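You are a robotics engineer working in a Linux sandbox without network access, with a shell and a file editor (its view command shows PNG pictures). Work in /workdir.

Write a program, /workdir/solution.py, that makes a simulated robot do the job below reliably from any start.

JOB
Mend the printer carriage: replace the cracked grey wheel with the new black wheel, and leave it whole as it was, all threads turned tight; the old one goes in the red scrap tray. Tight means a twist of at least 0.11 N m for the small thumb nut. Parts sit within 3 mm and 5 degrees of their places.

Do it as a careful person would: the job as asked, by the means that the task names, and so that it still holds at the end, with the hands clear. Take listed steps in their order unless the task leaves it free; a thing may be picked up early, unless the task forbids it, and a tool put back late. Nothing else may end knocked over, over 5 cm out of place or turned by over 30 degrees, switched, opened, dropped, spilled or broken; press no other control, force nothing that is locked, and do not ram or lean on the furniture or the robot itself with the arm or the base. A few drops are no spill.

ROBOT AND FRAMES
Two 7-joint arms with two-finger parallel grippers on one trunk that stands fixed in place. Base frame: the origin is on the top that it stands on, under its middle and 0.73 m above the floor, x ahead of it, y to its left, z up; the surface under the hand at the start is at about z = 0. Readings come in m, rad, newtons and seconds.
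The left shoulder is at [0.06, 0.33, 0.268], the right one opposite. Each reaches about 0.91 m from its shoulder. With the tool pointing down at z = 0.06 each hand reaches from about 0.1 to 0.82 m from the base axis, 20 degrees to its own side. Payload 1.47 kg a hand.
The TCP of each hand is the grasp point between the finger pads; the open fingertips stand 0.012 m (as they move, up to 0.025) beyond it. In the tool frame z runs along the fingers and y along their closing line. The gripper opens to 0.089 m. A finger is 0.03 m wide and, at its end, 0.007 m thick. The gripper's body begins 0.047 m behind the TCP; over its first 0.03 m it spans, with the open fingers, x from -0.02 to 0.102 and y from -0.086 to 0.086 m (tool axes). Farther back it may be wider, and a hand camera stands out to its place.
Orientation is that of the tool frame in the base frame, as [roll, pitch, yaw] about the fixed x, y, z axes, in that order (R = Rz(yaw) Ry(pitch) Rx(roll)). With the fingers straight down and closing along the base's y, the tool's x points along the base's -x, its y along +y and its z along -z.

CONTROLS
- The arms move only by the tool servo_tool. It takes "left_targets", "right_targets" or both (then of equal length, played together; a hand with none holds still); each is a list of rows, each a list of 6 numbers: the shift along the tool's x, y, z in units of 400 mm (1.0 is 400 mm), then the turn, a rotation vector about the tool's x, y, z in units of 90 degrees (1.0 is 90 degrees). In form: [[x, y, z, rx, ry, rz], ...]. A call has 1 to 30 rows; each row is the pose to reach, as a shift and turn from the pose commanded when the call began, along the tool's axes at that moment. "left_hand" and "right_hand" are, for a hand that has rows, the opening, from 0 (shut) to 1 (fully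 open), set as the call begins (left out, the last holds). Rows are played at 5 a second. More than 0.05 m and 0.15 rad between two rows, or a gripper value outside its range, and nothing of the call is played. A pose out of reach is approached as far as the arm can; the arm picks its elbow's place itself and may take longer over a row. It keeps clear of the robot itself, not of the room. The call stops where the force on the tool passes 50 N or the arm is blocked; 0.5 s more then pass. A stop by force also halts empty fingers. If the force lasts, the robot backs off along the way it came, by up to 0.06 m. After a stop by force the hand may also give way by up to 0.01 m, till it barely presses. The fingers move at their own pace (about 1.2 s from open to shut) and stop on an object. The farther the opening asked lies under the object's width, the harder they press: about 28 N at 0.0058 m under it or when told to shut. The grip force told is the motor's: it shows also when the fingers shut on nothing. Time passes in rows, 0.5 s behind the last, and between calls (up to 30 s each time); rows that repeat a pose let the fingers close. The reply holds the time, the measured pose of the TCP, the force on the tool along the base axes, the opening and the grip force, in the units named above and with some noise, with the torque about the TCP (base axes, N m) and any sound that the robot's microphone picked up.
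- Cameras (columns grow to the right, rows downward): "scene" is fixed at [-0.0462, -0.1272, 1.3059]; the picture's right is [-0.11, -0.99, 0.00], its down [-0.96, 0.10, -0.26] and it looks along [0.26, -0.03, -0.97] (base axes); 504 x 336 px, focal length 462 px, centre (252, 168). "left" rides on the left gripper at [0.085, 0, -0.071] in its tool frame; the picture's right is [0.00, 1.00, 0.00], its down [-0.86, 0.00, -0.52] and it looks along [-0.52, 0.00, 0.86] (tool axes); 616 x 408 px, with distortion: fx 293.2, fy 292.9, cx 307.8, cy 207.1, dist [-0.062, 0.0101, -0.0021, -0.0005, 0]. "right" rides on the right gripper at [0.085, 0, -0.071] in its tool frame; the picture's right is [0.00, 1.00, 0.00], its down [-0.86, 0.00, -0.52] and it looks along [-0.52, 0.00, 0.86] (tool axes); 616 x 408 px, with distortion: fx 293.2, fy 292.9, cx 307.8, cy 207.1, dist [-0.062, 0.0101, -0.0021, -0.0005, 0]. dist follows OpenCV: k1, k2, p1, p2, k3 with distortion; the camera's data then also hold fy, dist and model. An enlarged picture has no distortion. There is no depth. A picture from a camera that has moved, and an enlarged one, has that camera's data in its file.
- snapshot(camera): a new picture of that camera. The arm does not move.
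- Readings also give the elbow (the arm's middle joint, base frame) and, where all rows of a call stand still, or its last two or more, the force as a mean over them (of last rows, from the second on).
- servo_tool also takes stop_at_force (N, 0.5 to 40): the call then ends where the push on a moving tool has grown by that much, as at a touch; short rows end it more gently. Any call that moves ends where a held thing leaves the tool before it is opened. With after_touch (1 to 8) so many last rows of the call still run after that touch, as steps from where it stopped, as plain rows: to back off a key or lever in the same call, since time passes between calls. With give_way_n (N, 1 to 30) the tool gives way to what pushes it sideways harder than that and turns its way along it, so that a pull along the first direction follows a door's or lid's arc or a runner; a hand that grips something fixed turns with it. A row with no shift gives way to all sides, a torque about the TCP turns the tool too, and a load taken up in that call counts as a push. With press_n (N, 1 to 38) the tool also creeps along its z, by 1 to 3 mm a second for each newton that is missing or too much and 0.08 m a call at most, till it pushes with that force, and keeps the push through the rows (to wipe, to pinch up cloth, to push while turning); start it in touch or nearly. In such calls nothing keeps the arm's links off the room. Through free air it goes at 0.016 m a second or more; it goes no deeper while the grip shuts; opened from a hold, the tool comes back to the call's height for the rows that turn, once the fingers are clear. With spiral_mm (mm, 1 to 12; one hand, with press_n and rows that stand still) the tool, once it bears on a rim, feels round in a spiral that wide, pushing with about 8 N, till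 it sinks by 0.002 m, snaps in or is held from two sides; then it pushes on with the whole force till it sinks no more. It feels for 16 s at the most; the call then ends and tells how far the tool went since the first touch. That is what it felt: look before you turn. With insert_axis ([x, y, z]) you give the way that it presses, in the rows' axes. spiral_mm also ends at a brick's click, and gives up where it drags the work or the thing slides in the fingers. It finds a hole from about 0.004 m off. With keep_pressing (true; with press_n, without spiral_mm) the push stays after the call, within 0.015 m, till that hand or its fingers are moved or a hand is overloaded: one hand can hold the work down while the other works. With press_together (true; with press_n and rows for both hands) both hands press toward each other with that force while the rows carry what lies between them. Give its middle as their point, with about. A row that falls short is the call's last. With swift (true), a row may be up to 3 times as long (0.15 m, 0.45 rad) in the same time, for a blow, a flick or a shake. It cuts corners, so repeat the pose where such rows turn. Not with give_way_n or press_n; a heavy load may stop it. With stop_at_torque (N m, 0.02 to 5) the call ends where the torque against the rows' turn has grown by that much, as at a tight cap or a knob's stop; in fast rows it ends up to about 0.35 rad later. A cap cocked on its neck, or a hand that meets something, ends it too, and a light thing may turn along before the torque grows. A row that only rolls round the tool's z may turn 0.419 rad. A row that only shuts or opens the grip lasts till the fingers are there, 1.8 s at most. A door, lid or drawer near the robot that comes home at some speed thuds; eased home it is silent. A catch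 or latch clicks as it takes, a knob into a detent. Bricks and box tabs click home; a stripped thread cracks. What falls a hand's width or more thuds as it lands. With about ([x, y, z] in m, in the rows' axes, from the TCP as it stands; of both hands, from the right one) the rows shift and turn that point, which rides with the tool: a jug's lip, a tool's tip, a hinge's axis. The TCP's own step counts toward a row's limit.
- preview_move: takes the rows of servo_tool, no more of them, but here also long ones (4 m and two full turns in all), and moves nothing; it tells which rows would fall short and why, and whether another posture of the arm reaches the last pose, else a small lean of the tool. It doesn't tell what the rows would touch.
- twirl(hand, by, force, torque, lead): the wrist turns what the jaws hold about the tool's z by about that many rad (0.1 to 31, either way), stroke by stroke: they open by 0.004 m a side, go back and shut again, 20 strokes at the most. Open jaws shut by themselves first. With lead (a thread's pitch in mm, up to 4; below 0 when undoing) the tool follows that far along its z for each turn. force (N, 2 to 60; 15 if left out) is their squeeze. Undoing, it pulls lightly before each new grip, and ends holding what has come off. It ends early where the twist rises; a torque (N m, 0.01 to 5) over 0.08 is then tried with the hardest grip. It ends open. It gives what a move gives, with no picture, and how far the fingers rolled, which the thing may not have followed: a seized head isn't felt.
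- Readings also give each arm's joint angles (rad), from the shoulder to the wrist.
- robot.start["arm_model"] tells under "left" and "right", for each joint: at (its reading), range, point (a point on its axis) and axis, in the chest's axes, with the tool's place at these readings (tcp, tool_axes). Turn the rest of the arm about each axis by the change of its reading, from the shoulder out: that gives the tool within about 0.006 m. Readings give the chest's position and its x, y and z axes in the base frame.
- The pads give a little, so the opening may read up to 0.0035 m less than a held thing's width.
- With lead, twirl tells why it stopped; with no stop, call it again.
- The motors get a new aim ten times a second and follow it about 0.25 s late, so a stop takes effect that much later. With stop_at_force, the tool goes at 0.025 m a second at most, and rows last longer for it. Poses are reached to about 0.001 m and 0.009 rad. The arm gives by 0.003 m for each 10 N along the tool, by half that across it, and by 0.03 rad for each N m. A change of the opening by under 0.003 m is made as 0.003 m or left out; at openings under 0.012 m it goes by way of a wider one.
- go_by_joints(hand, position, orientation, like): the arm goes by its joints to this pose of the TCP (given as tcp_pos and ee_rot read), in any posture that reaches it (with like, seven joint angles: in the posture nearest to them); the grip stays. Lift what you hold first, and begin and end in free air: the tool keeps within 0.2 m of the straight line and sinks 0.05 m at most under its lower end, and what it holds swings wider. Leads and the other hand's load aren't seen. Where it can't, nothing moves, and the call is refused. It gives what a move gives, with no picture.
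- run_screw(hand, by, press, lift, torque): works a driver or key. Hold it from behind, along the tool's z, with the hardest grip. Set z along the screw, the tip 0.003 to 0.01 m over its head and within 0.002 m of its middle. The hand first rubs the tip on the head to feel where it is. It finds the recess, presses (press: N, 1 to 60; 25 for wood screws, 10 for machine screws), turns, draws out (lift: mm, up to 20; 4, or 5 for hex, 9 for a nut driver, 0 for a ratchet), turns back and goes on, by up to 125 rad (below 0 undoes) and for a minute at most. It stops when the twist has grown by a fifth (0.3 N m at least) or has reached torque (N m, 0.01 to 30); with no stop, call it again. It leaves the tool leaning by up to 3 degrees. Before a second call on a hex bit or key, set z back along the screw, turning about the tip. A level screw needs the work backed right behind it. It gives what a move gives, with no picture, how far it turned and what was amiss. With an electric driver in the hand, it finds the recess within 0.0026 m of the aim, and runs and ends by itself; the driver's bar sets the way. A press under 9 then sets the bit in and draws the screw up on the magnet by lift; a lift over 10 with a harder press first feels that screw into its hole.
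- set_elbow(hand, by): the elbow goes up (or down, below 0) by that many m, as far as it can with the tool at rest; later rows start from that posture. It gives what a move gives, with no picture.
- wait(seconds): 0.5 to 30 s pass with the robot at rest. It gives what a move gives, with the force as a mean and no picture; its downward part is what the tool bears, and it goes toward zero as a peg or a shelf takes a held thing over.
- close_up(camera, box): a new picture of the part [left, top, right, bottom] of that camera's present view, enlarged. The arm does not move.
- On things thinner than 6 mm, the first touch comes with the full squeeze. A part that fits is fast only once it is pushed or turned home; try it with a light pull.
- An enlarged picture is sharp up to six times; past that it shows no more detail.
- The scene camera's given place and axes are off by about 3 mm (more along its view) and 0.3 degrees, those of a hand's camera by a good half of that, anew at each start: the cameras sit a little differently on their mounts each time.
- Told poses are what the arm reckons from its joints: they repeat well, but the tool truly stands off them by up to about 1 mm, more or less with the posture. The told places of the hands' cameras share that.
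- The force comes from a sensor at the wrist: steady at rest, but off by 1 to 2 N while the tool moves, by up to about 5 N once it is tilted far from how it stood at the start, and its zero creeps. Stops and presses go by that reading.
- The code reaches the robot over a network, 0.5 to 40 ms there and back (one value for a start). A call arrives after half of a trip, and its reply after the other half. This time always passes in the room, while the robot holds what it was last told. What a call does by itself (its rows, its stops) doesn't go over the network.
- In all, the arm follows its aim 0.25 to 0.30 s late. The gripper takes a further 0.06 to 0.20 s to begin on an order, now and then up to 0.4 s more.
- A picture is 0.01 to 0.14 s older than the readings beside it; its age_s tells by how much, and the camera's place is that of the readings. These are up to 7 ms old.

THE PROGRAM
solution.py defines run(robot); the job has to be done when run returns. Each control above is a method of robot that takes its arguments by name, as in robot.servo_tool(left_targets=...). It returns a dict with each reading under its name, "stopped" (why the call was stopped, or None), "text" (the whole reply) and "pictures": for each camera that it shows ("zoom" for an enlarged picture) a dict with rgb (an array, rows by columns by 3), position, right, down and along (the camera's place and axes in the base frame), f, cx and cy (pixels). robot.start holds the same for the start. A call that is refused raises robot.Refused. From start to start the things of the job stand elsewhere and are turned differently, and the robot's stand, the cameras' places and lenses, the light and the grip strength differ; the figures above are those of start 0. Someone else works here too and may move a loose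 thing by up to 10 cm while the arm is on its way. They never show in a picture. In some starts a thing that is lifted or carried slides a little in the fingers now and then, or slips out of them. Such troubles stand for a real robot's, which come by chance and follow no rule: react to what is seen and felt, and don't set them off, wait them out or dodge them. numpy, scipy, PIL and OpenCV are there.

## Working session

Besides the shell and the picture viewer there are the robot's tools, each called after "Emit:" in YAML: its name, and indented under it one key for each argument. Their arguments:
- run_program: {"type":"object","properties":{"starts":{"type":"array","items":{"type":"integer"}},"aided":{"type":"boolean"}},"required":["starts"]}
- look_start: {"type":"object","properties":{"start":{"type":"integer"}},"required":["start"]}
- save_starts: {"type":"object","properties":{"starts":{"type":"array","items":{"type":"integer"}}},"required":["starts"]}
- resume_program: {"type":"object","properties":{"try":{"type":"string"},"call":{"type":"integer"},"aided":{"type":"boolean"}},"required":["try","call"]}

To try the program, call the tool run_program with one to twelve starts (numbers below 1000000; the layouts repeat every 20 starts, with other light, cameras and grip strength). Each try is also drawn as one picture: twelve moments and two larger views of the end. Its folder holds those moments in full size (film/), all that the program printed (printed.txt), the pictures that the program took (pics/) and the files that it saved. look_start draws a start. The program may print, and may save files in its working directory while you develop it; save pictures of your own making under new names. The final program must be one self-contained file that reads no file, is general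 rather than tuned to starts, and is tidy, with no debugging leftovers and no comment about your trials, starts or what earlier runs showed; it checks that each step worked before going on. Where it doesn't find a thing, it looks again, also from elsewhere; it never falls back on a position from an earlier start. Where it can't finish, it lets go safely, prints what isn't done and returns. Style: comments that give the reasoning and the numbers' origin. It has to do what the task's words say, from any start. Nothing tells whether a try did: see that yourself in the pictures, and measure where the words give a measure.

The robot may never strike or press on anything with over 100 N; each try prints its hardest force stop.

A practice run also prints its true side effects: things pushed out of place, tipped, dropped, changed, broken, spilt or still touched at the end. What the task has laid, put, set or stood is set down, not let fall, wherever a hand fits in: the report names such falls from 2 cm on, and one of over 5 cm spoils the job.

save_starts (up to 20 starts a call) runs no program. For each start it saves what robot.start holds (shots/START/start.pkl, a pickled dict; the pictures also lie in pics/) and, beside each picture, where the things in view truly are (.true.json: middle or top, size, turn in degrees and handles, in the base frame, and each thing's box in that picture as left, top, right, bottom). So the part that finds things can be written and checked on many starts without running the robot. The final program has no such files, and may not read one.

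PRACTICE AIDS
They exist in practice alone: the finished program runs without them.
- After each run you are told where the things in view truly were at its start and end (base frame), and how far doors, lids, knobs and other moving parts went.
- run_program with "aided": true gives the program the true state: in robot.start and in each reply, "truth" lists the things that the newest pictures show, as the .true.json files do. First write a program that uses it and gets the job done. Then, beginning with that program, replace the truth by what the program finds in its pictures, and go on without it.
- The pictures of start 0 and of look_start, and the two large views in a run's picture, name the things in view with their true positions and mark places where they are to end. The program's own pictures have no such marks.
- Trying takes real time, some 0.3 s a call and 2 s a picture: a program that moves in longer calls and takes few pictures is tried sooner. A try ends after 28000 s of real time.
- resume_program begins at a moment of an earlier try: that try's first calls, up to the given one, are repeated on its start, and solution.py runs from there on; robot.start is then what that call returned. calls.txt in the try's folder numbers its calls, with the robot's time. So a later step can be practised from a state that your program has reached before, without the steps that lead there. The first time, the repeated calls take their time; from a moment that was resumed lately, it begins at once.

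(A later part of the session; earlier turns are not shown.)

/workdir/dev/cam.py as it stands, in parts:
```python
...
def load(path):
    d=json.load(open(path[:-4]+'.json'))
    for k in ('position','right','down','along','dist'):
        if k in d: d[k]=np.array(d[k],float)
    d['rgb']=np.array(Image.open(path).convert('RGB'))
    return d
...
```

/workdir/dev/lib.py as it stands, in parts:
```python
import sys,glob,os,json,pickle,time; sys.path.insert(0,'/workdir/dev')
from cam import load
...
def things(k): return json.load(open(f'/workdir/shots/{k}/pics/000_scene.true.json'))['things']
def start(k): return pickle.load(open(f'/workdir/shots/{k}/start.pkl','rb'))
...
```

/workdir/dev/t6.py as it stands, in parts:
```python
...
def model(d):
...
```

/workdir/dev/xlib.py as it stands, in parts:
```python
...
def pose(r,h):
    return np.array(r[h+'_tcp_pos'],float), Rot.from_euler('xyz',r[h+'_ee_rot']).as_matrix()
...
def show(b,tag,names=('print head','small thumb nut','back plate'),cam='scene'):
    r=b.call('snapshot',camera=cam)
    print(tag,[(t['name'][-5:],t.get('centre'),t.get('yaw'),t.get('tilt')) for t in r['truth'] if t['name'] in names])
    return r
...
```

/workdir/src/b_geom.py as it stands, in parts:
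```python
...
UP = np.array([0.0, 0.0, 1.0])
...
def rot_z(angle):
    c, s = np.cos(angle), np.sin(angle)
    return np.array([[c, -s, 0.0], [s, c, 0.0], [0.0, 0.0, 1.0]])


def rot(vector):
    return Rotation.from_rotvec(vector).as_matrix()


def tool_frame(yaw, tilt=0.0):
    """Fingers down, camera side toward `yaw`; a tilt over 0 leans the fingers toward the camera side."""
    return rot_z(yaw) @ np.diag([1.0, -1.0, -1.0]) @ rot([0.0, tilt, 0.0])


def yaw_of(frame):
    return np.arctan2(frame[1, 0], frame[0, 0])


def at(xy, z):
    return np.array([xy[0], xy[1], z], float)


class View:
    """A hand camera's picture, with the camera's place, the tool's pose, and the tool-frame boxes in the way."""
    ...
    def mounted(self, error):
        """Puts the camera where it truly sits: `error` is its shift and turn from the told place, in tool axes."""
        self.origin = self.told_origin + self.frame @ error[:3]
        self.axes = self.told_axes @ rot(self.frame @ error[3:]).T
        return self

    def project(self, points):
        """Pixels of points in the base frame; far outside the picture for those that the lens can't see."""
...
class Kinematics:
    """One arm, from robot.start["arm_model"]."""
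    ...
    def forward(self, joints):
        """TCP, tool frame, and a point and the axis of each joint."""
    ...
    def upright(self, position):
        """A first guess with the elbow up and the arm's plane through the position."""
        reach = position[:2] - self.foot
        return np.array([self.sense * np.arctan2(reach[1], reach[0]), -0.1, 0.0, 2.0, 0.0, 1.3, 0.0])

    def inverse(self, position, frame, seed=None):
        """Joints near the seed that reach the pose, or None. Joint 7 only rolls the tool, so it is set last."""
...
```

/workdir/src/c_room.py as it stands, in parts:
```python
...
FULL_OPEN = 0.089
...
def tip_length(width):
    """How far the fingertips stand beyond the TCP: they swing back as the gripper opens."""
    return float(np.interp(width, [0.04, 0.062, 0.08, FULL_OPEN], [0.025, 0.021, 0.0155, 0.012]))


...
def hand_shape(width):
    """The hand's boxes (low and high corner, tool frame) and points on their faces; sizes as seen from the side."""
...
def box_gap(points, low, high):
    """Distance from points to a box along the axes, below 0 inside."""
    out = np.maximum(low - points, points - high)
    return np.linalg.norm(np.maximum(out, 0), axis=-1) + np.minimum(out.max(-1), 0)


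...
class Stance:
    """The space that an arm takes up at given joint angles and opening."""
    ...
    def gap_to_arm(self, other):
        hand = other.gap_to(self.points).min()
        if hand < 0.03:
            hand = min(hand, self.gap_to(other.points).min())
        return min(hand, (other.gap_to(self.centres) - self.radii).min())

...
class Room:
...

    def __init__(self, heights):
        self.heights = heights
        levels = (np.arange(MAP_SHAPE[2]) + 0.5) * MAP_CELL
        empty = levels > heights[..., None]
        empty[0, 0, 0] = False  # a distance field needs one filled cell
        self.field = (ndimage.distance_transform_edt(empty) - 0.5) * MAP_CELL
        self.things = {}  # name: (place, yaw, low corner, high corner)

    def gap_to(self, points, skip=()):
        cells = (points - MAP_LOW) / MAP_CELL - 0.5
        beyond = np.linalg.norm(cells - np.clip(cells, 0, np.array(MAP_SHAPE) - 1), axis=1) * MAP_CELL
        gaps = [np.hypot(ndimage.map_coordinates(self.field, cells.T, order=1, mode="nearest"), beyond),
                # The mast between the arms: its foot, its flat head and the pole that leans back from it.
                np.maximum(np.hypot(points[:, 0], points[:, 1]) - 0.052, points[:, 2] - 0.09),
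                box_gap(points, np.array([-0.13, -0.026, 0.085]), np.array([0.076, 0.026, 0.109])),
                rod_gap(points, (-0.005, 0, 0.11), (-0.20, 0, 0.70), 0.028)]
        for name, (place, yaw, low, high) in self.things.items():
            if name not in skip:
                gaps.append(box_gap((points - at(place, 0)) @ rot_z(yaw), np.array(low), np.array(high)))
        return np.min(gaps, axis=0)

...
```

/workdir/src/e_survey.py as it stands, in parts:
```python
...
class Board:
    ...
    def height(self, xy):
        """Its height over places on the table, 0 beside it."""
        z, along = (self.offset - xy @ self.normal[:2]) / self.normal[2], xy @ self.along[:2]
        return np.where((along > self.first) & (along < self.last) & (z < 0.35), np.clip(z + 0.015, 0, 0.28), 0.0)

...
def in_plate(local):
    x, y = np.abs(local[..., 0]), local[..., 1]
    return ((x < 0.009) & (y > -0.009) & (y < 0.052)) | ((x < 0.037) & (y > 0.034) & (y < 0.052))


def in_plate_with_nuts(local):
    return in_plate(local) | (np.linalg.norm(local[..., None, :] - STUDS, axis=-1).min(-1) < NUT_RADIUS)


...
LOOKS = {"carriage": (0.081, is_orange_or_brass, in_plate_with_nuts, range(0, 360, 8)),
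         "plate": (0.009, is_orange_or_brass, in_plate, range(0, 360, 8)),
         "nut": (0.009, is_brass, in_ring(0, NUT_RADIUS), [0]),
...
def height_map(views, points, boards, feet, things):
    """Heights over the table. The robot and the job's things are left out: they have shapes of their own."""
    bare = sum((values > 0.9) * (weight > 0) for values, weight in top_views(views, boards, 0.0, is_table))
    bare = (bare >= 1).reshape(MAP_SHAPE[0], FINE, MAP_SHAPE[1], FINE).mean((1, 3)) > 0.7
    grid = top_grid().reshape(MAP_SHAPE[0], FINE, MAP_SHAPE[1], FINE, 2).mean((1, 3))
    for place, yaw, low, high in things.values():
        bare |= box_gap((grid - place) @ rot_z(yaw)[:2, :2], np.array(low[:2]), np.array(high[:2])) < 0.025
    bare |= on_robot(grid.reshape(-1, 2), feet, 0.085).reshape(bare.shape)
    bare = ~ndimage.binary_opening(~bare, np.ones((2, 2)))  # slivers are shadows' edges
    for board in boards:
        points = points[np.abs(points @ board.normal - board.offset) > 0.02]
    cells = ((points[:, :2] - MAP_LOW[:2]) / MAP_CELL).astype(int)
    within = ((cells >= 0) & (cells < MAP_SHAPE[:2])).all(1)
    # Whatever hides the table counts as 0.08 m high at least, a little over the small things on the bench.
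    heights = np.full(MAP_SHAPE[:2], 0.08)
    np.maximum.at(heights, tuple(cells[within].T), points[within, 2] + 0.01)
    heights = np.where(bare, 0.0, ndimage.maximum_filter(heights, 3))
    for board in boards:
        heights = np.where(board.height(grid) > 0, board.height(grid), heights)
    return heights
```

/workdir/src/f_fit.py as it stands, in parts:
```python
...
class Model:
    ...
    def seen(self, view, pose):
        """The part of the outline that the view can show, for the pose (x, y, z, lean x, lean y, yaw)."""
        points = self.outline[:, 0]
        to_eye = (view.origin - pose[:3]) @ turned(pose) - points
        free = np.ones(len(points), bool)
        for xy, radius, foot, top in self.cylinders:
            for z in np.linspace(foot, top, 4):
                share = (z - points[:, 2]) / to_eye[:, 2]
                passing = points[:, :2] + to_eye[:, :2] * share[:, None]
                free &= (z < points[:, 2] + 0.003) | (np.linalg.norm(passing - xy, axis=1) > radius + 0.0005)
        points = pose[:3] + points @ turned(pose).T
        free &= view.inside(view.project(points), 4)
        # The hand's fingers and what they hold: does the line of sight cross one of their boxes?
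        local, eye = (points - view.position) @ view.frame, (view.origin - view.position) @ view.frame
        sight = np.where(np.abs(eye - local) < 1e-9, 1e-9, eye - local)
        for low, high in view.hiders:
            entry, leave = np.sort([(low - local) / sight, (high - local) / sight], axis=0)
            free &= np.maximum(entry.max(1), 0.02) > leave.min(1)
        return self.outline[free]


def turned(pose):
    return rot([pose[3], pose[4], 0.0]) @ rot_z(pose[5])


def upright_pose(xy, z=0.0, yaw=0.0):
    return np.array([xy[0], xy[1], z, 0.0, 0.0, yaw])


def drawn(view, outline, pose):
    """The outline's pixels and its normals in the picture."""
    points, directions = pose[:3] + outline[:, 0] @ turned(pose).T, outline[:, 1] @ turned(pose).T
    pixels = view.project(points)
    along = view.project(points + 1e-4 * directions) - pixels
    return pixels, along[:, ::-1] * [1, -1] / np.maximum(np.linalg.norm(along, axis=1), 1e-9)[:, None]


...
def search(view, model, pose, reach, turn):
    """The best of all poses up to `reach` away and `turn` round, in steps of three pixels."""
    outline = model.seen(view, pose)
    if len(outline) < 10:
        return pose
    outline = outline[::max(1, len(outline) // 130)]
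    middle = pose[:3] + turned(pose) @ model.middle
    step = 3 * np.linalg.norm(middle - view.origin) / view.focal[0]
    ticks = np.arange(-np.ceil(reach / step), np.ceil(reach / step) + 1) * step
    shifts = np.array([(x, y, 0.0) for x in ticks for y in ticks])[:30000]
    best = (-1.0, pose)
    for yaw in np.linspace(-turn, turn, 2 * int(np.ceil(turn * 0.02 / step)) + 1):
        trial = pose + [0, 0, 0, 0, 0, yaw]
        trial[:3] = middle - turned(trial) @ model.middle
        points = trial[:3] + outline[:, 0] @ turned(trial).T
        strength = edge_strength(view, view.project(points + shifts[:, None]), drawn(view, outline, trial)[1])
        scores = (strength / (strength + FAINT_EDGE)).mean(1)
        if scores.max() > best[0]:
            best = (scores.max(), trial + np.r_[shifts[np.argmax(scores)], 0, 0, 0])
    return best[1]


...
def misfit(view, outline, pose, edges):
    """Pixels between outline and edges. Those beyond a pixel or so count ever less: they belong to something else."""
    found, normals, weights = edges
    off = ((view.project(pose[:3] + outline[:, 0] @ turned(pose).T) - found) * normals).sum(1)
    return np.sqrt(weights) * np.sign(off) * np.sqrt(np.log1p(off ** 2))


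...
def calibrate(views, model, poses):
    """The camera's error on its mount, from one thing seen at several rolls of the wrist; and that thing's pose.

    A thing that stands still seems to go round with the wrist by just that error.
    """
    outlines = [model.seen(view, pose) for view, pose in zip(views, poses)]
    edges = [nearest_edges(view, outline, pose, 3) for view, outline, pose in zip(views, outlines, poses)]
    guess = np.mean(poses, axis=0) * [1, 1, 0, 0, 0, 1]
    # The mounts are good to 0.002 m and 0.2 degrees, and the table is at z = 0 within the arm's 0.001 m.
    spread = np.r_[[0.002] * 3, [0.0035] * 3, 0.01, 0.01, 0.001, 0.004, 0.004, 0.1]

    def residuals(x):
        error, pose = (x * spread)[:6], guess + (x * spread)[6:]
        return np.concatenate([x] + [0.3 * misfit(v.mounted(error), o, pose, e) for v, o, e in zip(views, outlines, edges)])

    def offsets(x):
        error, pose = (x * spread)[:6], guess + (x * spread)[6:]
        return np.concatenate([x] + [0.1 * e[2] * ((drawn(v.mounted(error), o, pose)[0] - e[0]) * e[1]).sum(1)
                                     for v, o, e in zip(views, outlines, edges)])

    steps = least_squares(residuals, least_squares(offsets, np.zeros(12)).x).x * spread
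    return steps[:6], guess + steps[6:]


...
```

View /tmp/m.png

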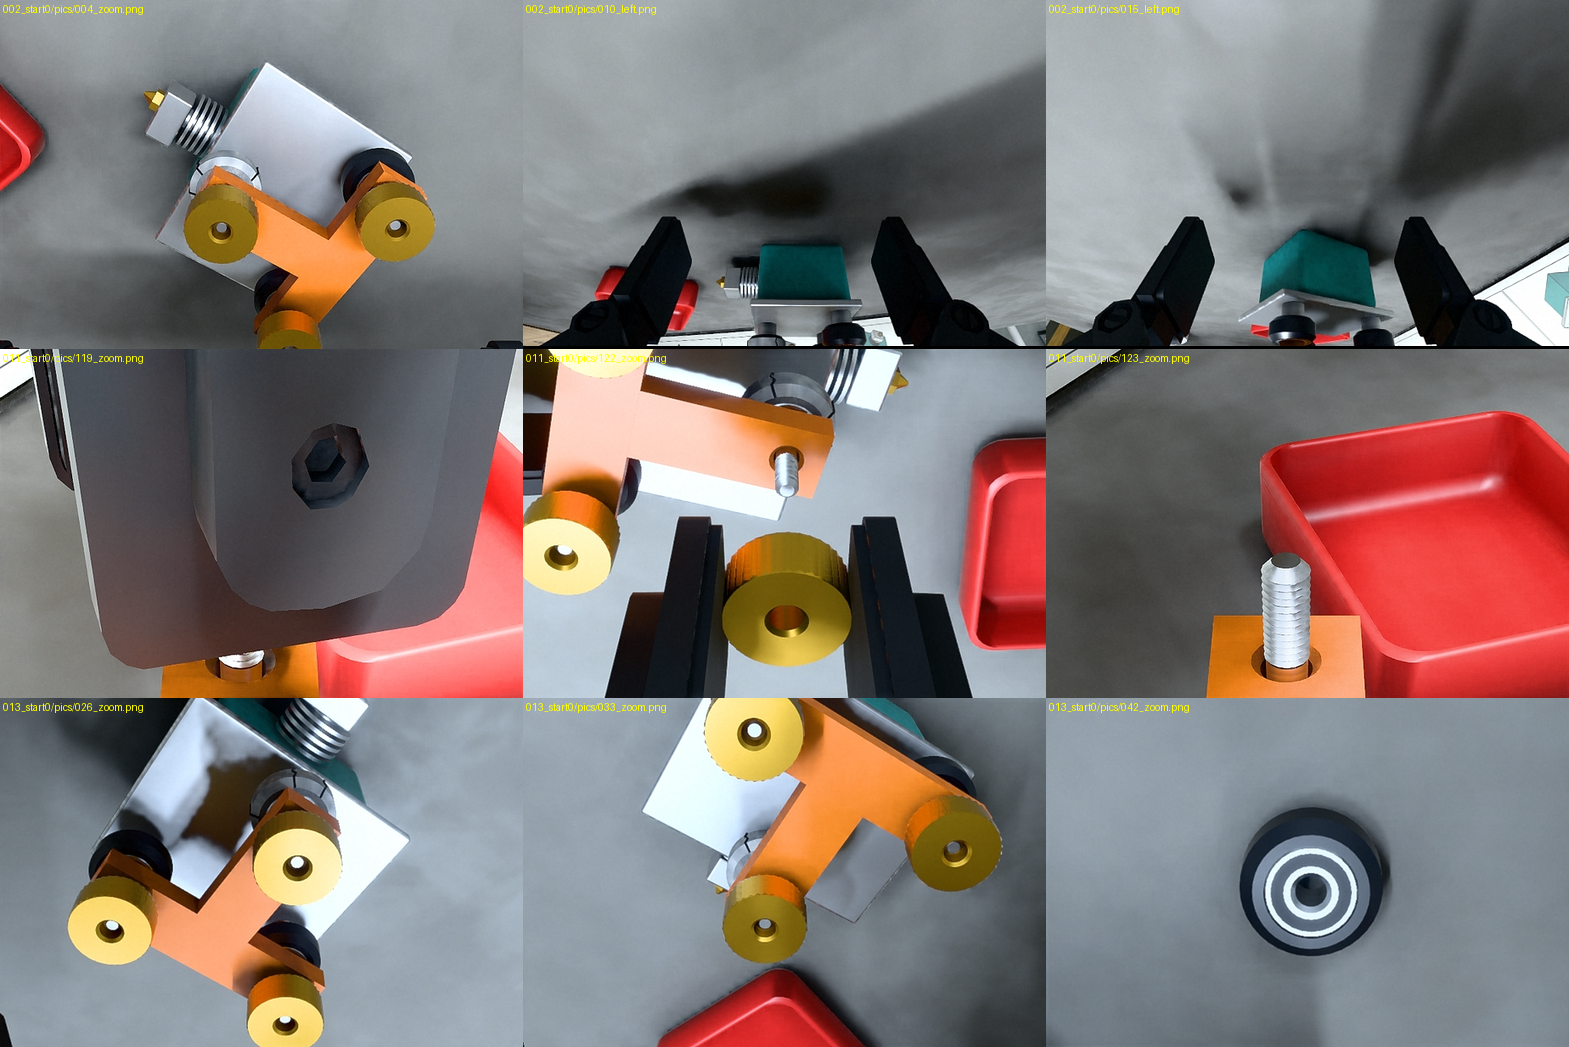

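```bash
cd /workdir; python - <<'EOF'
import re
def sub(path, old, new):
    s=open(path).read(); assert s.count(old)==1,(path,old,s.count(old)); open(path,'w').write(s.replace(old,new))
sub('src/c_room.py','''    def __init__(self, heights):
        self.heights = heights
''','''    def __init__(self, heights, things):
        self.heights, self.things = heights, things
''')
sub('src/c_room.py','''        self.things = {}  # name: (place, yaw, low corner, high corner)
''','')
sub('src/c_room.py','''        for name, (place, yaw, low, high) in self.things.items():
            if name not in skip:
                gaps.append(box_gap((points - at(place, 0)) @ rot_z(yaw), np.array(low), np.array(high)))
''','''        gaps += [thing.gap_to(points) for thing in self.things if thing.pose is not None and thing not in skip]
''')
sub('src/e_survey.py','''    for place, yaw, low, high in things.values():
        bare |= box_gap((grid - place) @ rot_z(yaw)[:2, :2], np.array(low[:2]), np.array(high[:2])) < 0.025
''','''    for thing in things:
        if thing.pose is not None:
            bare |= thing.gap_to(np.dstack([grid, np.full(bare.shape, 0.005)])) < 0.025
''')
sub('src/e_survey.py','''def in_plate_with_nuts(local):
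    return in_plate(local) | (np.linalg.norm(local[..., None, :] - STUDS, axis=-1).min(-1) < NUT_RADIUS)
''','''def from_studs(local):
    return np.linalg.norm(local[..., None, :] - STUDS, axis=-1).min(-1)


def in_plate_with_nuts(local):
    return in_plate(local) | (from_studs(local) < NUT_RADIUS)


def in_tyres(local):
    return (from_studs(local) > 0.008) & (from_studs(local) < WHEEL_RADIUS)
''')
sub('src/e_survey.py','''         "plate": (0.009,''','''         "open carriage": (0.061, is_dark, in_tyres, range(0, 360, 8)),
         "plate": (0.009,''')
EOF
cat > src/d_parts.py <<'EOF'

# ----------------------------------------------------------------------------
# The parts. Sizes are in m, measured in close-ups. The carriage's frame has its origin under the
# stud at the foot of the T-shaped back plate, x along the T's bar and y toward that bar.
# A pose is (x, y, z, lean about x, lean about y, yaw).
# ----------------------------------------------------------------------------

STUDS = np.array([[0.0, 0.0], [-0.028, 0.043], [0.028, 0.043]])
STUD_RADIUS, STUD_TOP = 0.0025, 0.088
DECK_MIDDLE, DECK_HALF, DECK_Z = np.array([0.0, 0.0217]), np.array([0.040, 0.0317]), 0.044
WHEEL_RADIUS, WHEEL_HEIGHT, WHEEL_SEAT = 0.012, 0.010, 0.054
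PLATE_WIDTH, PLATE_HEIGHT, PLATE_SEAT = 0.017, 0.012, 0.064
PLATE_OUTLINE = np.array([[-0.0085, -0.0085], [0.0085, -0.0085], [0.0085, 0.0345], [0.037, 0.0345],
                          [0.037, 0.0515], [-0.037, 0.0515], [-0.037, 0.0345], [-0.0085, 0.0345]])
NUT_RADIUS, NUT_HEIGHT, NUT_SEAT = 0.011, 0.014, 0.0767
PITCH, THREAD = 0.0008, 12 * np.pi  # M5; the nut comes free after six turns
LEAD = PITCH / (2 * np.pi)
NUT_FREE = NUT_SEAT + LEAD * THREAD
TRAY_HALF, TRAY_HEIGHT, TRAY_FLOOR = np.array([0.040, 0.050]), 0.024, 0.004
TIP_ABOVE = 0.003  # fingertips end this far over a part's underside, clear of what it rests on
ALL_ROUND = np.radians(np.arange(0, 360, 15))


def turned(pose):
    return rot([pose[3], pose[4], 0.0]) @ rot_z(pose[5])


def upright_pose(xy, z=0.0, yaw=0.0):
    return np.array([xy[0], xy[1], z, 0.0, 0.0, yaw])


def placed(pose, local):
    """Points of a thing's own frame in the base's."""
    return pose[:3] + np.asarray(local) @ turned(pose).T


def tool_pose(pose, grasp):
    """Where the tool is when a part that it holds in this grasp (origin and axes in the tool frame) has this pose."""
    origin, axes = grasp
    frame = turned(pose) @ axes.T
    return pose[:3] - frame @ origin, frame


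class Thing:
    """One of the job's things: the boxes that it fills, its outline, and where and how wide it is pinched."""

    def __init__(self, name, kind, blocks, model=None, width=0.0, pinch=(0, 0, TIP_ABOVE), seat=0.0, stud=0):
        self.name, self.kind, self.blocks, self.model = name, kind, np.array(blocks, float), model
        self.width, self.pinch, self.opening = width, np.array(pinch, float), min(width + 0.012, FULL_OPEN)
        self.round = kind == "nut" or "wheel" in kind
        self.seat, self.stud = seat, stud   # its place on the carriage
        self.foot = None                    # its height on the carriage, while it is on
        self.pose = self.last_seen = None   # its pose while it stands by itself and is known; else where to look

    def corners(self):
        return np.array([corner for low, high in self.blocks for corner in itertools.product(*zip(low, high))])

    def gap_to(self, points):
        local = (points - self.pose[:3]) @ turned(self.pose)
        return np.min([box_gap(local, low, high) for low, high in self.blocks], axis=0)

    def grasp(self, side=1, tilt=0.0):
        """Jaws along its x, camera toward its +y or -y; tilted fingers take it with their lower corners."""
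        frame = tool_frame(side * np.pi / 2, tilt)
        return np.array([-0.013 * np.sign(tilt), 0, tip_length(self.width)]) - self.pinch @ frame, frame.T

    def spun(self, pose):
        """The poses that look the same."""
        return [np.r_[pose[:5], yaw] for yaw in ALL_ROUND] if self.round else [pose]
EOF
python - <<'EOF'
import os
os.chdir('/workdir')
def sub(path, old, new):
    s=open(path).read(); assert s.count(old)==1,(path,old,s.count(old)); open(path,'w').write(s.replace(old,new))
sub('src/f_fit.py','''def turned(pose):
    return rot([pose[3], pose[4], 0.0]) @ rot_z(pose[5])


def upright_pose(xy, z=0.0, yaw=0.0):
    return np.array([xy[0], xy[1], z, 0.0, 0.0, yaw])


''','')
sub('src/f_fit.py','''        """The part of the outline that the view can show, for the pose (x, y, z, lean x, lean y, yaw)."""''','''        """The part of the outline that the view can show."""''')
sub('src/f_fit.py','points = pose[:3] + points @ turned(pose).T','points = placed(pose, points)')
sub('src/f_fit.py','points, directions = pose[:3] + outline[:, 0] @ turned(pose).T, outline','points, directions = placed(pose, outline[:, 0]), outline')
sub('src/f_fit.py','middle = pose[:3] + turned(pose) @ model.middle','middle = placed(pose, model.middle)')
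sub('src/f_fit.py','points = trial[:3] + outline[:, 0] @ turned(trial).T','points = placed(trial, outline[:, 0])')
sub('src/f_fit.py','view.project(pose[:3] + outline[:, 0] @ turned(pose).T)','view.project(placed(pose, outline[:, 0]))')
sub('src/f_fit.py','''    guess = np.mean(poses, axis=0) * [1, 1, 0, 0, 0, 1]''','''    guess = upright_pose(np.mean(poses, axis=0), 0.0, poses[0][5])''')
EOF
cat > src/g_arm.py <<'EOF'

# ----------------------------------------------------------------------------
# An arm with its hand and camera
# ----------------------------------------------------------------------------

ROLL_LIMIT = 2.8  # joint 7 ends at 3.05 rad, and the arm swings its elbow before it gets there
LEAST_GAP = 0.004
SQUEEZE = 0.006   # an opening this far under a thing's width gives the full 28 N
CARRY_Z = 0.145   # with the TCP this high, a held part passes 0.02 m over the nuts
HIGH_Z = 0.36     # and from here, a move by the joints that sinks 0.05 m still clears the leaflets


class Stuck(Exception):
    """A step can't be done as planned."""


class Arm:
    def __init__(self, robot, name, readings):
        self.robot, self.name, self.readings = robot, name, readings  # both arms share the readings
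        self.kinematics = Kinematics(robot.start, name)
        self.side = 1 if name == "left" else -1
        self.rest_joints = self.kinematics.inverse(at((0.33, 0.49 * self.side), HIGH_Z), tool_frame(self.side * np.pi / 2))
        self.other = self.room = None
        self.load = self.grasp = None  # the thing it holds, and that thing's origin and axes in the tool frame
        self.mount_error = np.zeros(6)
        self.lens = View(robot.start["pictures"][name], self.position, self.frame, ())

    position = property(lambda self: np.array(self.readings[self.name + "_tcp_pos"], float))
    frame = property(lambda self: Rotation.from_euler("xyz", self.readings[self.name + "_ee_rot"]).as_matrix())
    joints = property(lambda self: np.array(self.readings[self.name + "_joint angles"], float))
    width = property(lambda self: float(self.readings[self.name + "_width"]))

    def call(self, control, **arguments):
        try:
            reply = getattr(self.robot, control)(**arguments)
        except self.robot.Refused as refusal:
            raise Stuck(f"the robot refused a move: {refusal}") from None
        self.readings.update(reply)
        return reply

    # ---- camera

    def view(self, picture, past_load):
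        hiders = list(hand_shape(round(self.width, 3))[0][:6])
        if self.load and past_load:
            origin, axes = self.grasp
            for corners in (origin + self.load.corners() @ axes.T).reshape(-1, 8, 3):
                hiders.append((corners.min(0) - 0.002, corners.max(0) + 0.002))
        return View(picture, self.position, self.frame, hiders).mounted(self.mount_error)

    def snapshot(self):
        return self.view(self.call("snapshot", camera=self.name)["pictures"][self.name], True)

    def close_up(self, model, pose, margin, past_load=True):
        """An enlarged picture of where a model's outline should be, and `margin` m round it."""
        lens, local = self.lens, (placed(pose, model.outline[:, 0]) - self.position) @ self.frame
        points = lens.position + local @ lens.frame.T
        pixels, size = lens.project(points), np.array([lens.width, lens.height])
        pad = margin * lens.focal[0] / np.linalg.norm(points - lens.origin, axis=1).min()
        # Past six times the picture gets no sharper.
        half = size / 2 * np.clip(((np.ptp(pixels, axis=0) + 2 * pad) / size).max(), 1 / 6, 1)
        middle = np.clip((pixels.min(0) + pixels.max(0)) / 2, half, size - half)
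        box = [int(round(edge)) for edge in (*(middle - half), *(middle + half))]
        return self.view(self.call("close_up", camera=self.name, box=box)["pictures"]["zoom"], past_load)

    # ---- plain moves

    def rows(self, steps, width=None, **options):
        """Plays rows of (shift in m, turn in rad), in the tool's axes. Tells whether the call was stopped."""
        options[self.name + "_targets"] = (np.array(steps, float) / ([0.4] * 3 + [np.pi / 2] * 3)).tolist()
        if width is not None:
            options[self.name + "_hand"] = float(np.clip(width / FULL_OPEN, 0, 1))
        stopped = bool(self.call("servo_tool", **options)["stopped"])
        # A held thing keeps the jaws within 0.0035 m of its width; empty jaws go on to the opening asked.
        if self.load and self.width < self.load.width - 0.0045:
            thing, self.load = self.load, None
            thing.last_seen = self.position[:2]
            raise Stuck(f"the {thing.name} slipped out of the fingers")
        return stopped

    def grip(self, width):
        self.rows([np.zeros(6)], width)

    def bearing(self):
        """The upward force on the tool, as a mean at rest."""
        self.rows([np.zeros(6)] * 3)
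        return self.readings.get(self.name + "_mean force", self.readings[self.name + "_wrist_force"])[2]

    def follow(self, poses, width=None, **options):
        """Plays poses as rows, twenty to a call so that no call turns the tool by half a turn."""
        for first in range(0, len(poses), 20):
            position, frame = self.position, self.frame
            steps = [np.r_[(p - position) @ frame, Rotation.from_matrix(frame.T @ f).as_rotvec()]
                     for p, f in poses[first:first + 20]]
            if self.rows(steps, width, **options):
                return True
        return False

    def move(self, position, frame=None, width=None, step=0.03, **options):
        """A short straight move that has to go through."""
        frame = self.frame if frame is None else frame
        if self.follow(line(self.position, self.frame, position, frame, step), width, **options):
            raise Stuck(f"the {self.name} hand met something")

    def settle(self, position, frame, width=None, **options):
        """Goes to a pose, and makes up for what it is off by beyond 0.25 mm or 0.3 degrees."""
        for _ in range(3):
            self.move(position, frame, width, **options)
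            if np.linalg.norm(self.position - position) < 0.00025 and np.abs(self.frame - frame).max() < 0.005:
                return

    def feel_down(self, depth, force=4.0):
        """Goes down till it touches, and tells whether it did. At 6 mm a second, the late stop adds about 5 N."""
        here, frame = self.position, self.frame
        return self.follow(line(here, frame, here - depth * UP, frame, 0.0012), stop_at_force=force)

    def roll(self, angle, width=None, sink=0.0, lead=0.0, step=0.4, **options):
        """Sets the jaws, gives them 0.6 s, and rolls; the tool goes down by `sink` at once and by `lead` a rad."""
        angles = np.linspace(0, angle, int(np.ceil(abs(angle) / step)) + 1)[1:]
        waiting = [np.zeros(6)] * (0 if width is None else 3)
        return self.rows(waiting + [[0, 0, sink + lead * a, 0, 0, a] for a in angles], width, **options)

    def load_pose(self):
        origin, axes = self.grasp
        axes = self.frame @ axes
        lean = swing(UP, axes[:, 2])
        return np.r_[self.position + self.frame @ origin, lean[:2], yaw_of(rot(lean).T @ axes)]

    def carry(self, thing, pose):
        """Notes that the hand holds a thing, and how."""
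        self.load, self.grasp = thing, ((pose[:3] - self.position) @ self.frame, self.frame.T @ turned(pose))
        thing.pose = thing.foot = None

    # ---- moves that are checked against the room

    def stance(self, joints=None, width=None):
        return Stance(self.kinematics, self.joints if joints is None else joints, self.width if width is None else width)

    def gap(self, joints, other, width=None, skip=()):
        stance = self.stance(joints, width)
        return min(self.room.gap(stance, skip), stance.gap_to_arm(other))

    def clear_poses(self, poses, width, skip=(), rise=0.045):
        """The tool poses that are clear, also `rise` higher, with the other arm at rest; roomy and near ones first."""
        found, other = [], self.other.stance(self.other.rest_joints)
        for position, frame in poses:
            low = self.kinematics.inverse(position, frame)
            high = None if low is None else self.kinematics.inverse(position + rise * UP, frame, low)
            if high is None or max(abs(low[6]), abs(high[6])) > ROLL_LIMIT:
                continue
            gap = min(self.gap(joints, other, width, skip) for joints in (low, high))
            if gap >= LEAST_GAP:
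                merit = min(gap, 0.02) - 0.001 * abs(high[6] - self.joints[6]) - 0.0005 * abs(high[6])
                found.append((merit, (position, frame)))
        return [pose for _, pose in sorted(found, key=lambda item: -item[0])]

    def path_gap(self, poses, joints, other, width, skip=()):
        least = np.inf
        for position, frame in poses:
            ahead = self.kinematics.inverse(position, frame, joints)
            if ahead is None or abs(ahead[6] - joints[6]) > 1.0 or abs(ahead[6]) > max(3.0, abs(joints[6]) + 0.02):
                return -1.0
            joints, least = ahead, min(least, self.gap(ahead, other, width, skip))
            if least < 0:
                break
        return least

    def way_to(self, position, frame, width, skip):
        """Up, across and down: at the lowest level that keeps 0.012 m clear, else the clearest way, else None."""
        here, facing, other, best = self.position, self.frame, self.other.stance(), (0.001, None)
        goal = self.kinematics.inverse(position, frame, self.joints)
        if goal is None or self.gap(goal, other, width, skip) < 0.001:
            return None
        # A way that begins or ends in a tight spot can't be asked to be any clearer than that.
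        enough = min(0.012, *(self.gap(joints, other, width, skip) - 0.001 for joints in (self.joints, goal)))
        far = np.linalg.norm((position - here)[:2]) > 0.02
        low = max(here[2], position[2], CARRY_Z if far else 0.0)
        levels = [low] + [z for z in (0.2, 0.26, 0.34) if z > low + 0.01]
        for detour, level, long_way in itertools.product((False, True), levels, (False, True)):
            stops = [(here, facing), (at(here, level), facing), (at(position, level), frame), (position, frame)]
            if detour:  # round the mast and the arm's own column, by way of the open middle
                stops.insert(2, (at((0.33, (here[1] + position[1]) / 2), level), facing))
            legs = [line(*a, *b, 0.035, long_way and b[1] is not a[1]) for a, b in zip(stops, stops[1:])
                    if np.linalg.norm(a[0] - b[0]) > 0.002 or a[1] is not b[1]]
            gap = self.path_gap(sum(legs, []), self.joints, other, width, skip)
            if gap > best[0]:
                best = (gap, legs)
                if gap >= enough:
                    break
        return best[1]

    def travel(self, goals, width=None, skip=()):
        """Goes to the first of the tool poses that has a clear way, and returns that pose."""
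        width = None if self.load else width
        for position, frame in goals:
            if self.position[2] > 0.3 and np.linalg.norm((position - self.position)[:2]) > 0.15:
                # Over long ways the servo lets the elbow stray, so come in by the joints.
                over = self.kinematics.inverse(at(position, HIGH_Z), frame)
                self.jump([] if over is None else [[over]])
            legs = self.way_to(position, frame, max(self.width, width or 0), skip)
            if legs is None:
                continue
            for leg in legs:
                careful = {"stop_at_force": 8} if leg[-1][0][2] < 0.12 else {}
                if self.follow(leg, width, **careful):
                    raise Stuck(f"the {self.name} hand met something on its way")
            return position, frame
        raise Stuck(f"the {self.name} hand has no clear way")

    def hover(self, xy, z, yaws=ALL_ROUND):
        """Goes where its camera looks down on a place: right over it if there is room, else higher or beside it."""
        def goals():
            for level, beside in itertools.product((z, z + 0.07, HIGH_Z), (0.0, 0.06, -0.06)):
                frames = [tool_frame(yaw) for yaw in yaws]
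                yield from self.clear_poses([(at(xy, level) - beside * f[:, 0], f) for f in frames], self.width)[:2]

        return self.travel(goals())

    def jump(self, ways):
        """Goes by the joints along the clearest of the ways (lists of joint angles). Tells whether one was clear."""
        other = self.other.stance()

        def clearance(way):
            return min(self.gap(a + (b - a) * k, other) for a, b in zip([self.joints, *way], way)
                       for k in np.linspace(0, 1, int(np.abs(b - a).max() / 0.08) + 2)[1:])

        gaps = [min(clearance(way), 0.03) for way in ways]
        if max(gaps, default=0) < 0.002:
            return False
        for joints in ways[int(np.argmax(gaps))]:
            position, frame = self.kinematics.forward(joints)[:2]
            if self.call("go_by_joints", hand=self.name, position=position.tolist(), like=joints.tolist(),
                         orientation=Rotation.from_matrix(frame).as_euler("xyz").tolist())["stopped"]:
                raise Stuck(f"the {self.name} arm met something on its way")
        return True

    def stops_above(self, joints):
        """Lists of postures that may lie between a low posture and the rest posture."""
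        position, frame = self.kinematics.forward(joints)[:2]
        lifted = [self.kinematics.inverse(at(position, z) - back * frame[:, 2], frame, joints)
                  for z in (0.2, 0.33) for back in (0.0, 0.06) if z > position[2]]
        lifted = [[j] for j in lifted if j is not None and abs(j[6] - joints[6]) < 1.0]
        middle = self.kinematics.inverse(at((0.33, 0.2 * self.side), HIGH_Z + 0.05), tool_frame(self.side * np.pi / 2))
        return lifted + [[]] + [stops + [middle] for stops in lifted + [[]]]

    def rest(self):
        """Goes to its own side, high up. Tells whether it is there."""
        if np.abs(self.joints - self.rest_joints).max() < 0.15:
            return True
        return self.jump([stops + [self.rest_joints] for stops in self.stops_above(self.joints)])


def swing(a, b):
    """The shortest turn from one direction to another."""
    axis = np.cross(a, b)
    return axis * np.arctan2(np.linalg.norm(axis), a @ b) / max(np.linalg.norm(axis), 1e-9)


def line(position, frame, to_position, to_frame, step, long_way=False):
    """Poses along a straight move, `step` m and 0.13 rad apart at most; `long_way` rolls the other way round."""
    lean = swing(frame[:, 2], to_frame[:, 2])
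    roll = yaw_of((rot(lean) @ frame).T @ to_frame)
    if long_way:
        roll -= np.copysign(2 * np.pi, roll)
    count = max(np.linalg.norm(to_position - position) / step, np.hypot(np.linalg.norm(lean), roll) / 0.13, 1)
    return [(position + (to_position - position) * k, rot(lean * k) @ frame @ rot_z(roll * k))
            for k in np.linspace(0, 1, int(np.ceil(count)) + 1)[1:]]
EOF
cat > src/h_plan.py <<'EOF'

# ----------------------------------------------------------------------------
# Who holds, who turns, and from where
# ----------------------------------------------------------------------------

GRIP_RISE = TIP_ABOVE + tip_length(2 * NUT_RADIUS)  # the TCP over the underside of a nut that it holds
NUT_OPEN = 0.032
ROLLS = np.linspace(-ROLL_LIMIT, ROLL_LIMIT, 39)
WRENCH_ROLL = 0.6  # a nut goes from snug to tight in 0.2 rad, so three times that is room enough


def rolled_stances(kinematics, place):
    """The arm gripping a nut over a place, at each of the ROLLS of its last joint, in the order of tightening."""
    joints = kinematics.inverse(at(place, NUT_SEAT + GRIP_RISE), tool_frame(0))
    sense = np.sign(kinematics.axes[6] @ kinematics.frame[:, 2])
    return [] if joints is None else [Stance(kinematics, np.r_[joints[:6], sense * roll], NUT_OPEN) for roll in ROLLS]


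def free_stroke(gaps):
    """The first and the last of the ROLLS in the longest stretch that keeps 0.01 m clear."""
    labels, count = ndimage.label(np.array(gaps) > 0.01)
    if not count:
        return 0, 0
    return tuple(np.flatnonzero(labels == np.argmax(np.bincount(labels)[1:]) + 1)[[0, -1]])


def hold_pose(pose, side, slope):
    """Where a hand pinches the deck's edges from one of its four sides, sloping down toward it, camera below.

    That way all of the hand stays behind its fingertips, and the other hand gets at every nut.
    """
    inward = rot_z(side * np.pi / 2)[:2, 0]
    depth, width = abs(inward) @ DECK_HALF, 2 * abs(inward[::-1]) @ DECK_HALF
    # The pads' upper corners overlap the deck by 0.012 m, at its height.
    ahead = tip_length(width) * np.cos(slope) + 0.015 * np.sin(slope)
    below = tip_length(width) * np.sin(slope) - 0.015 * np.cos(slope)
    position = placed(pose, at(DECK_MIDDLE - inward * (depth - 0.012 + ahead), DECK_Z + 0.001 + below))
    return position, tool_frame(pose[5] + side * np.pi / 2 + np.pi, slope - np.pi / 2), width


def backed_off(position, frame):
    return position - 0.035 * frame[:, 2] + 0.02 * UP


def holding_stances(arm, carriage, pose):
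    """(side, slope, stance, joints before it, clearance) for the postures in which an arm can hold the carriage."""
    room, kinematics = arm.room, arm.kinematics
    for side, slope in itertools.product(range(4), np.radians([42, 48])):
        position, frame, _ = hold_pose(pose, side, slope)
        if room.gap_to(position + hand_shape(FULL_OPEN)[1] @ frame.T, [carriage]).min() < LEAST_GAP:
            continue
        tried = []
        for swivel, flip in itertools.product((0.0, -0.8, 0.8), (0.0, -2.0, 2.0)):
            seed = kinematics.upright(position - 0.25 * frame[:, 2]) + [-swivel, 0, swivel, 0, flip, 0, 0]
            joints = kinematics.inverse(position, frame, seed)
            if joints is None or any(np.abs(joints - known).max() < 0.25 for known in tried):
                continue
            tried.append(joints)
            before = kinematics.inverse(backed_off(position, frame), frame, joints)
            # With joint 6 near 0, joints 5 and 7 line up, and small moves would swing the wrist about.
            if before is None or np.abs([joints[[4, 6]], before[[4, 6]]]).max() > ROLL_LIMIT or joints[5] < 0.25:
                continue
            stance = Stance(kinematics, joints, FULL_OPEN)
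            gap = min(room.gap(stance, [carriage]), room.gap(Stance(kinematics, before, FULL_OPEN), [carriage]))
            if gap >= LEAST_GAP:
                yield side, slope, stance, before, gap


def plan_holds(worker, carriage, pose):
    """The ways for one arm to wrench each nut of the carriage at this pose while the other arm holds it."""
    holds = list(holding_stances(worker.other, carriage, pose))
    over = [rolled_stances(worker.kinematics, placed(pose, at(xy, 0))) for xy in STUDS] if holds else [[]]
    if not all(over):
        return []
    alone = [[worker.room.gap(stance, [carriage]) for stance in row] for row in over]
    stroke = min(np.diff(ROLLS[list(free_stroke(row))])[0] for row in alone)
    window, plans = int(round(WRENCH_ROLL / (ROLLS[1] - ROLLS[0]))) + 1, []
    for side, slope, held, before, gap in holds if stroke > 1.5 else []:
        yaws = []
        # The links are only roughly known, and the arms pick their elbows' places, so keep the two well apart.
        links = min((cdist(row[0].centres, held.centres) - row[0].radii[:, None] - held.radii).min() for row in over)
        for row, free in zip(over, alone):
            if min(gap, links - 0.015) < LEAST_GAP:
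                break
            # The turning hand's camera has to point away from the holding hand.
            gaps = [min(g, s.gap_to_arm(held)) if s.frame[:, 0] @ held.frame[:, 2] > 0 else -1 for s, g in zip(row, free)]
            worst = ndimage.minimum_filter1d(np.array(gaps, float), window, mode="constant", cval=-1)
            best = np.argmax(np.minimum(worst, 0.03) - 0.0005 * np.abs(ROLLS))
            gap = min(gap, worst[best])
            yaws.append(yaw_of(row[best].frame) - pose[5])
        if len(yaws) == 3 and gap >= LEAST_GAP:
            merit = min(gap, 0.01) + 0.001 * stroke + 0.03 * min(links, 0.1)
            plans.append(SimpleNamespace(worker=worker, side=side, slope=slope, before=before, yaws=yaws, gap=gap, merit=merit))
    return plans


def nearby_poses(pose):
    """Other poses for the carriage, those that take the least shifting first, and the open middle before the sides."""
    middle = placed(pose, at(DECK_MIDDLE, 0))
    for distance in (0.0, 0.045, 0.09, 0.14):
        places = [middle + distance * rot_z(angle)[:, 0] for angle in np.arange(8 if distance else 1) * np.pi / 4]
        for place in sorted(places, key=lambda p: np.hypot(p[0] - 0.32, p[1])):
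            for turn in (0.0, 0.44, -0.44)[0 if distance else 1:]:
                yield upright_pose(place - rot_z(pose[5] + turn) @ at(DECK_MIDDLE, 0), pose[2], pose[5] + turn)
EOF
```

```text
(no output)
```

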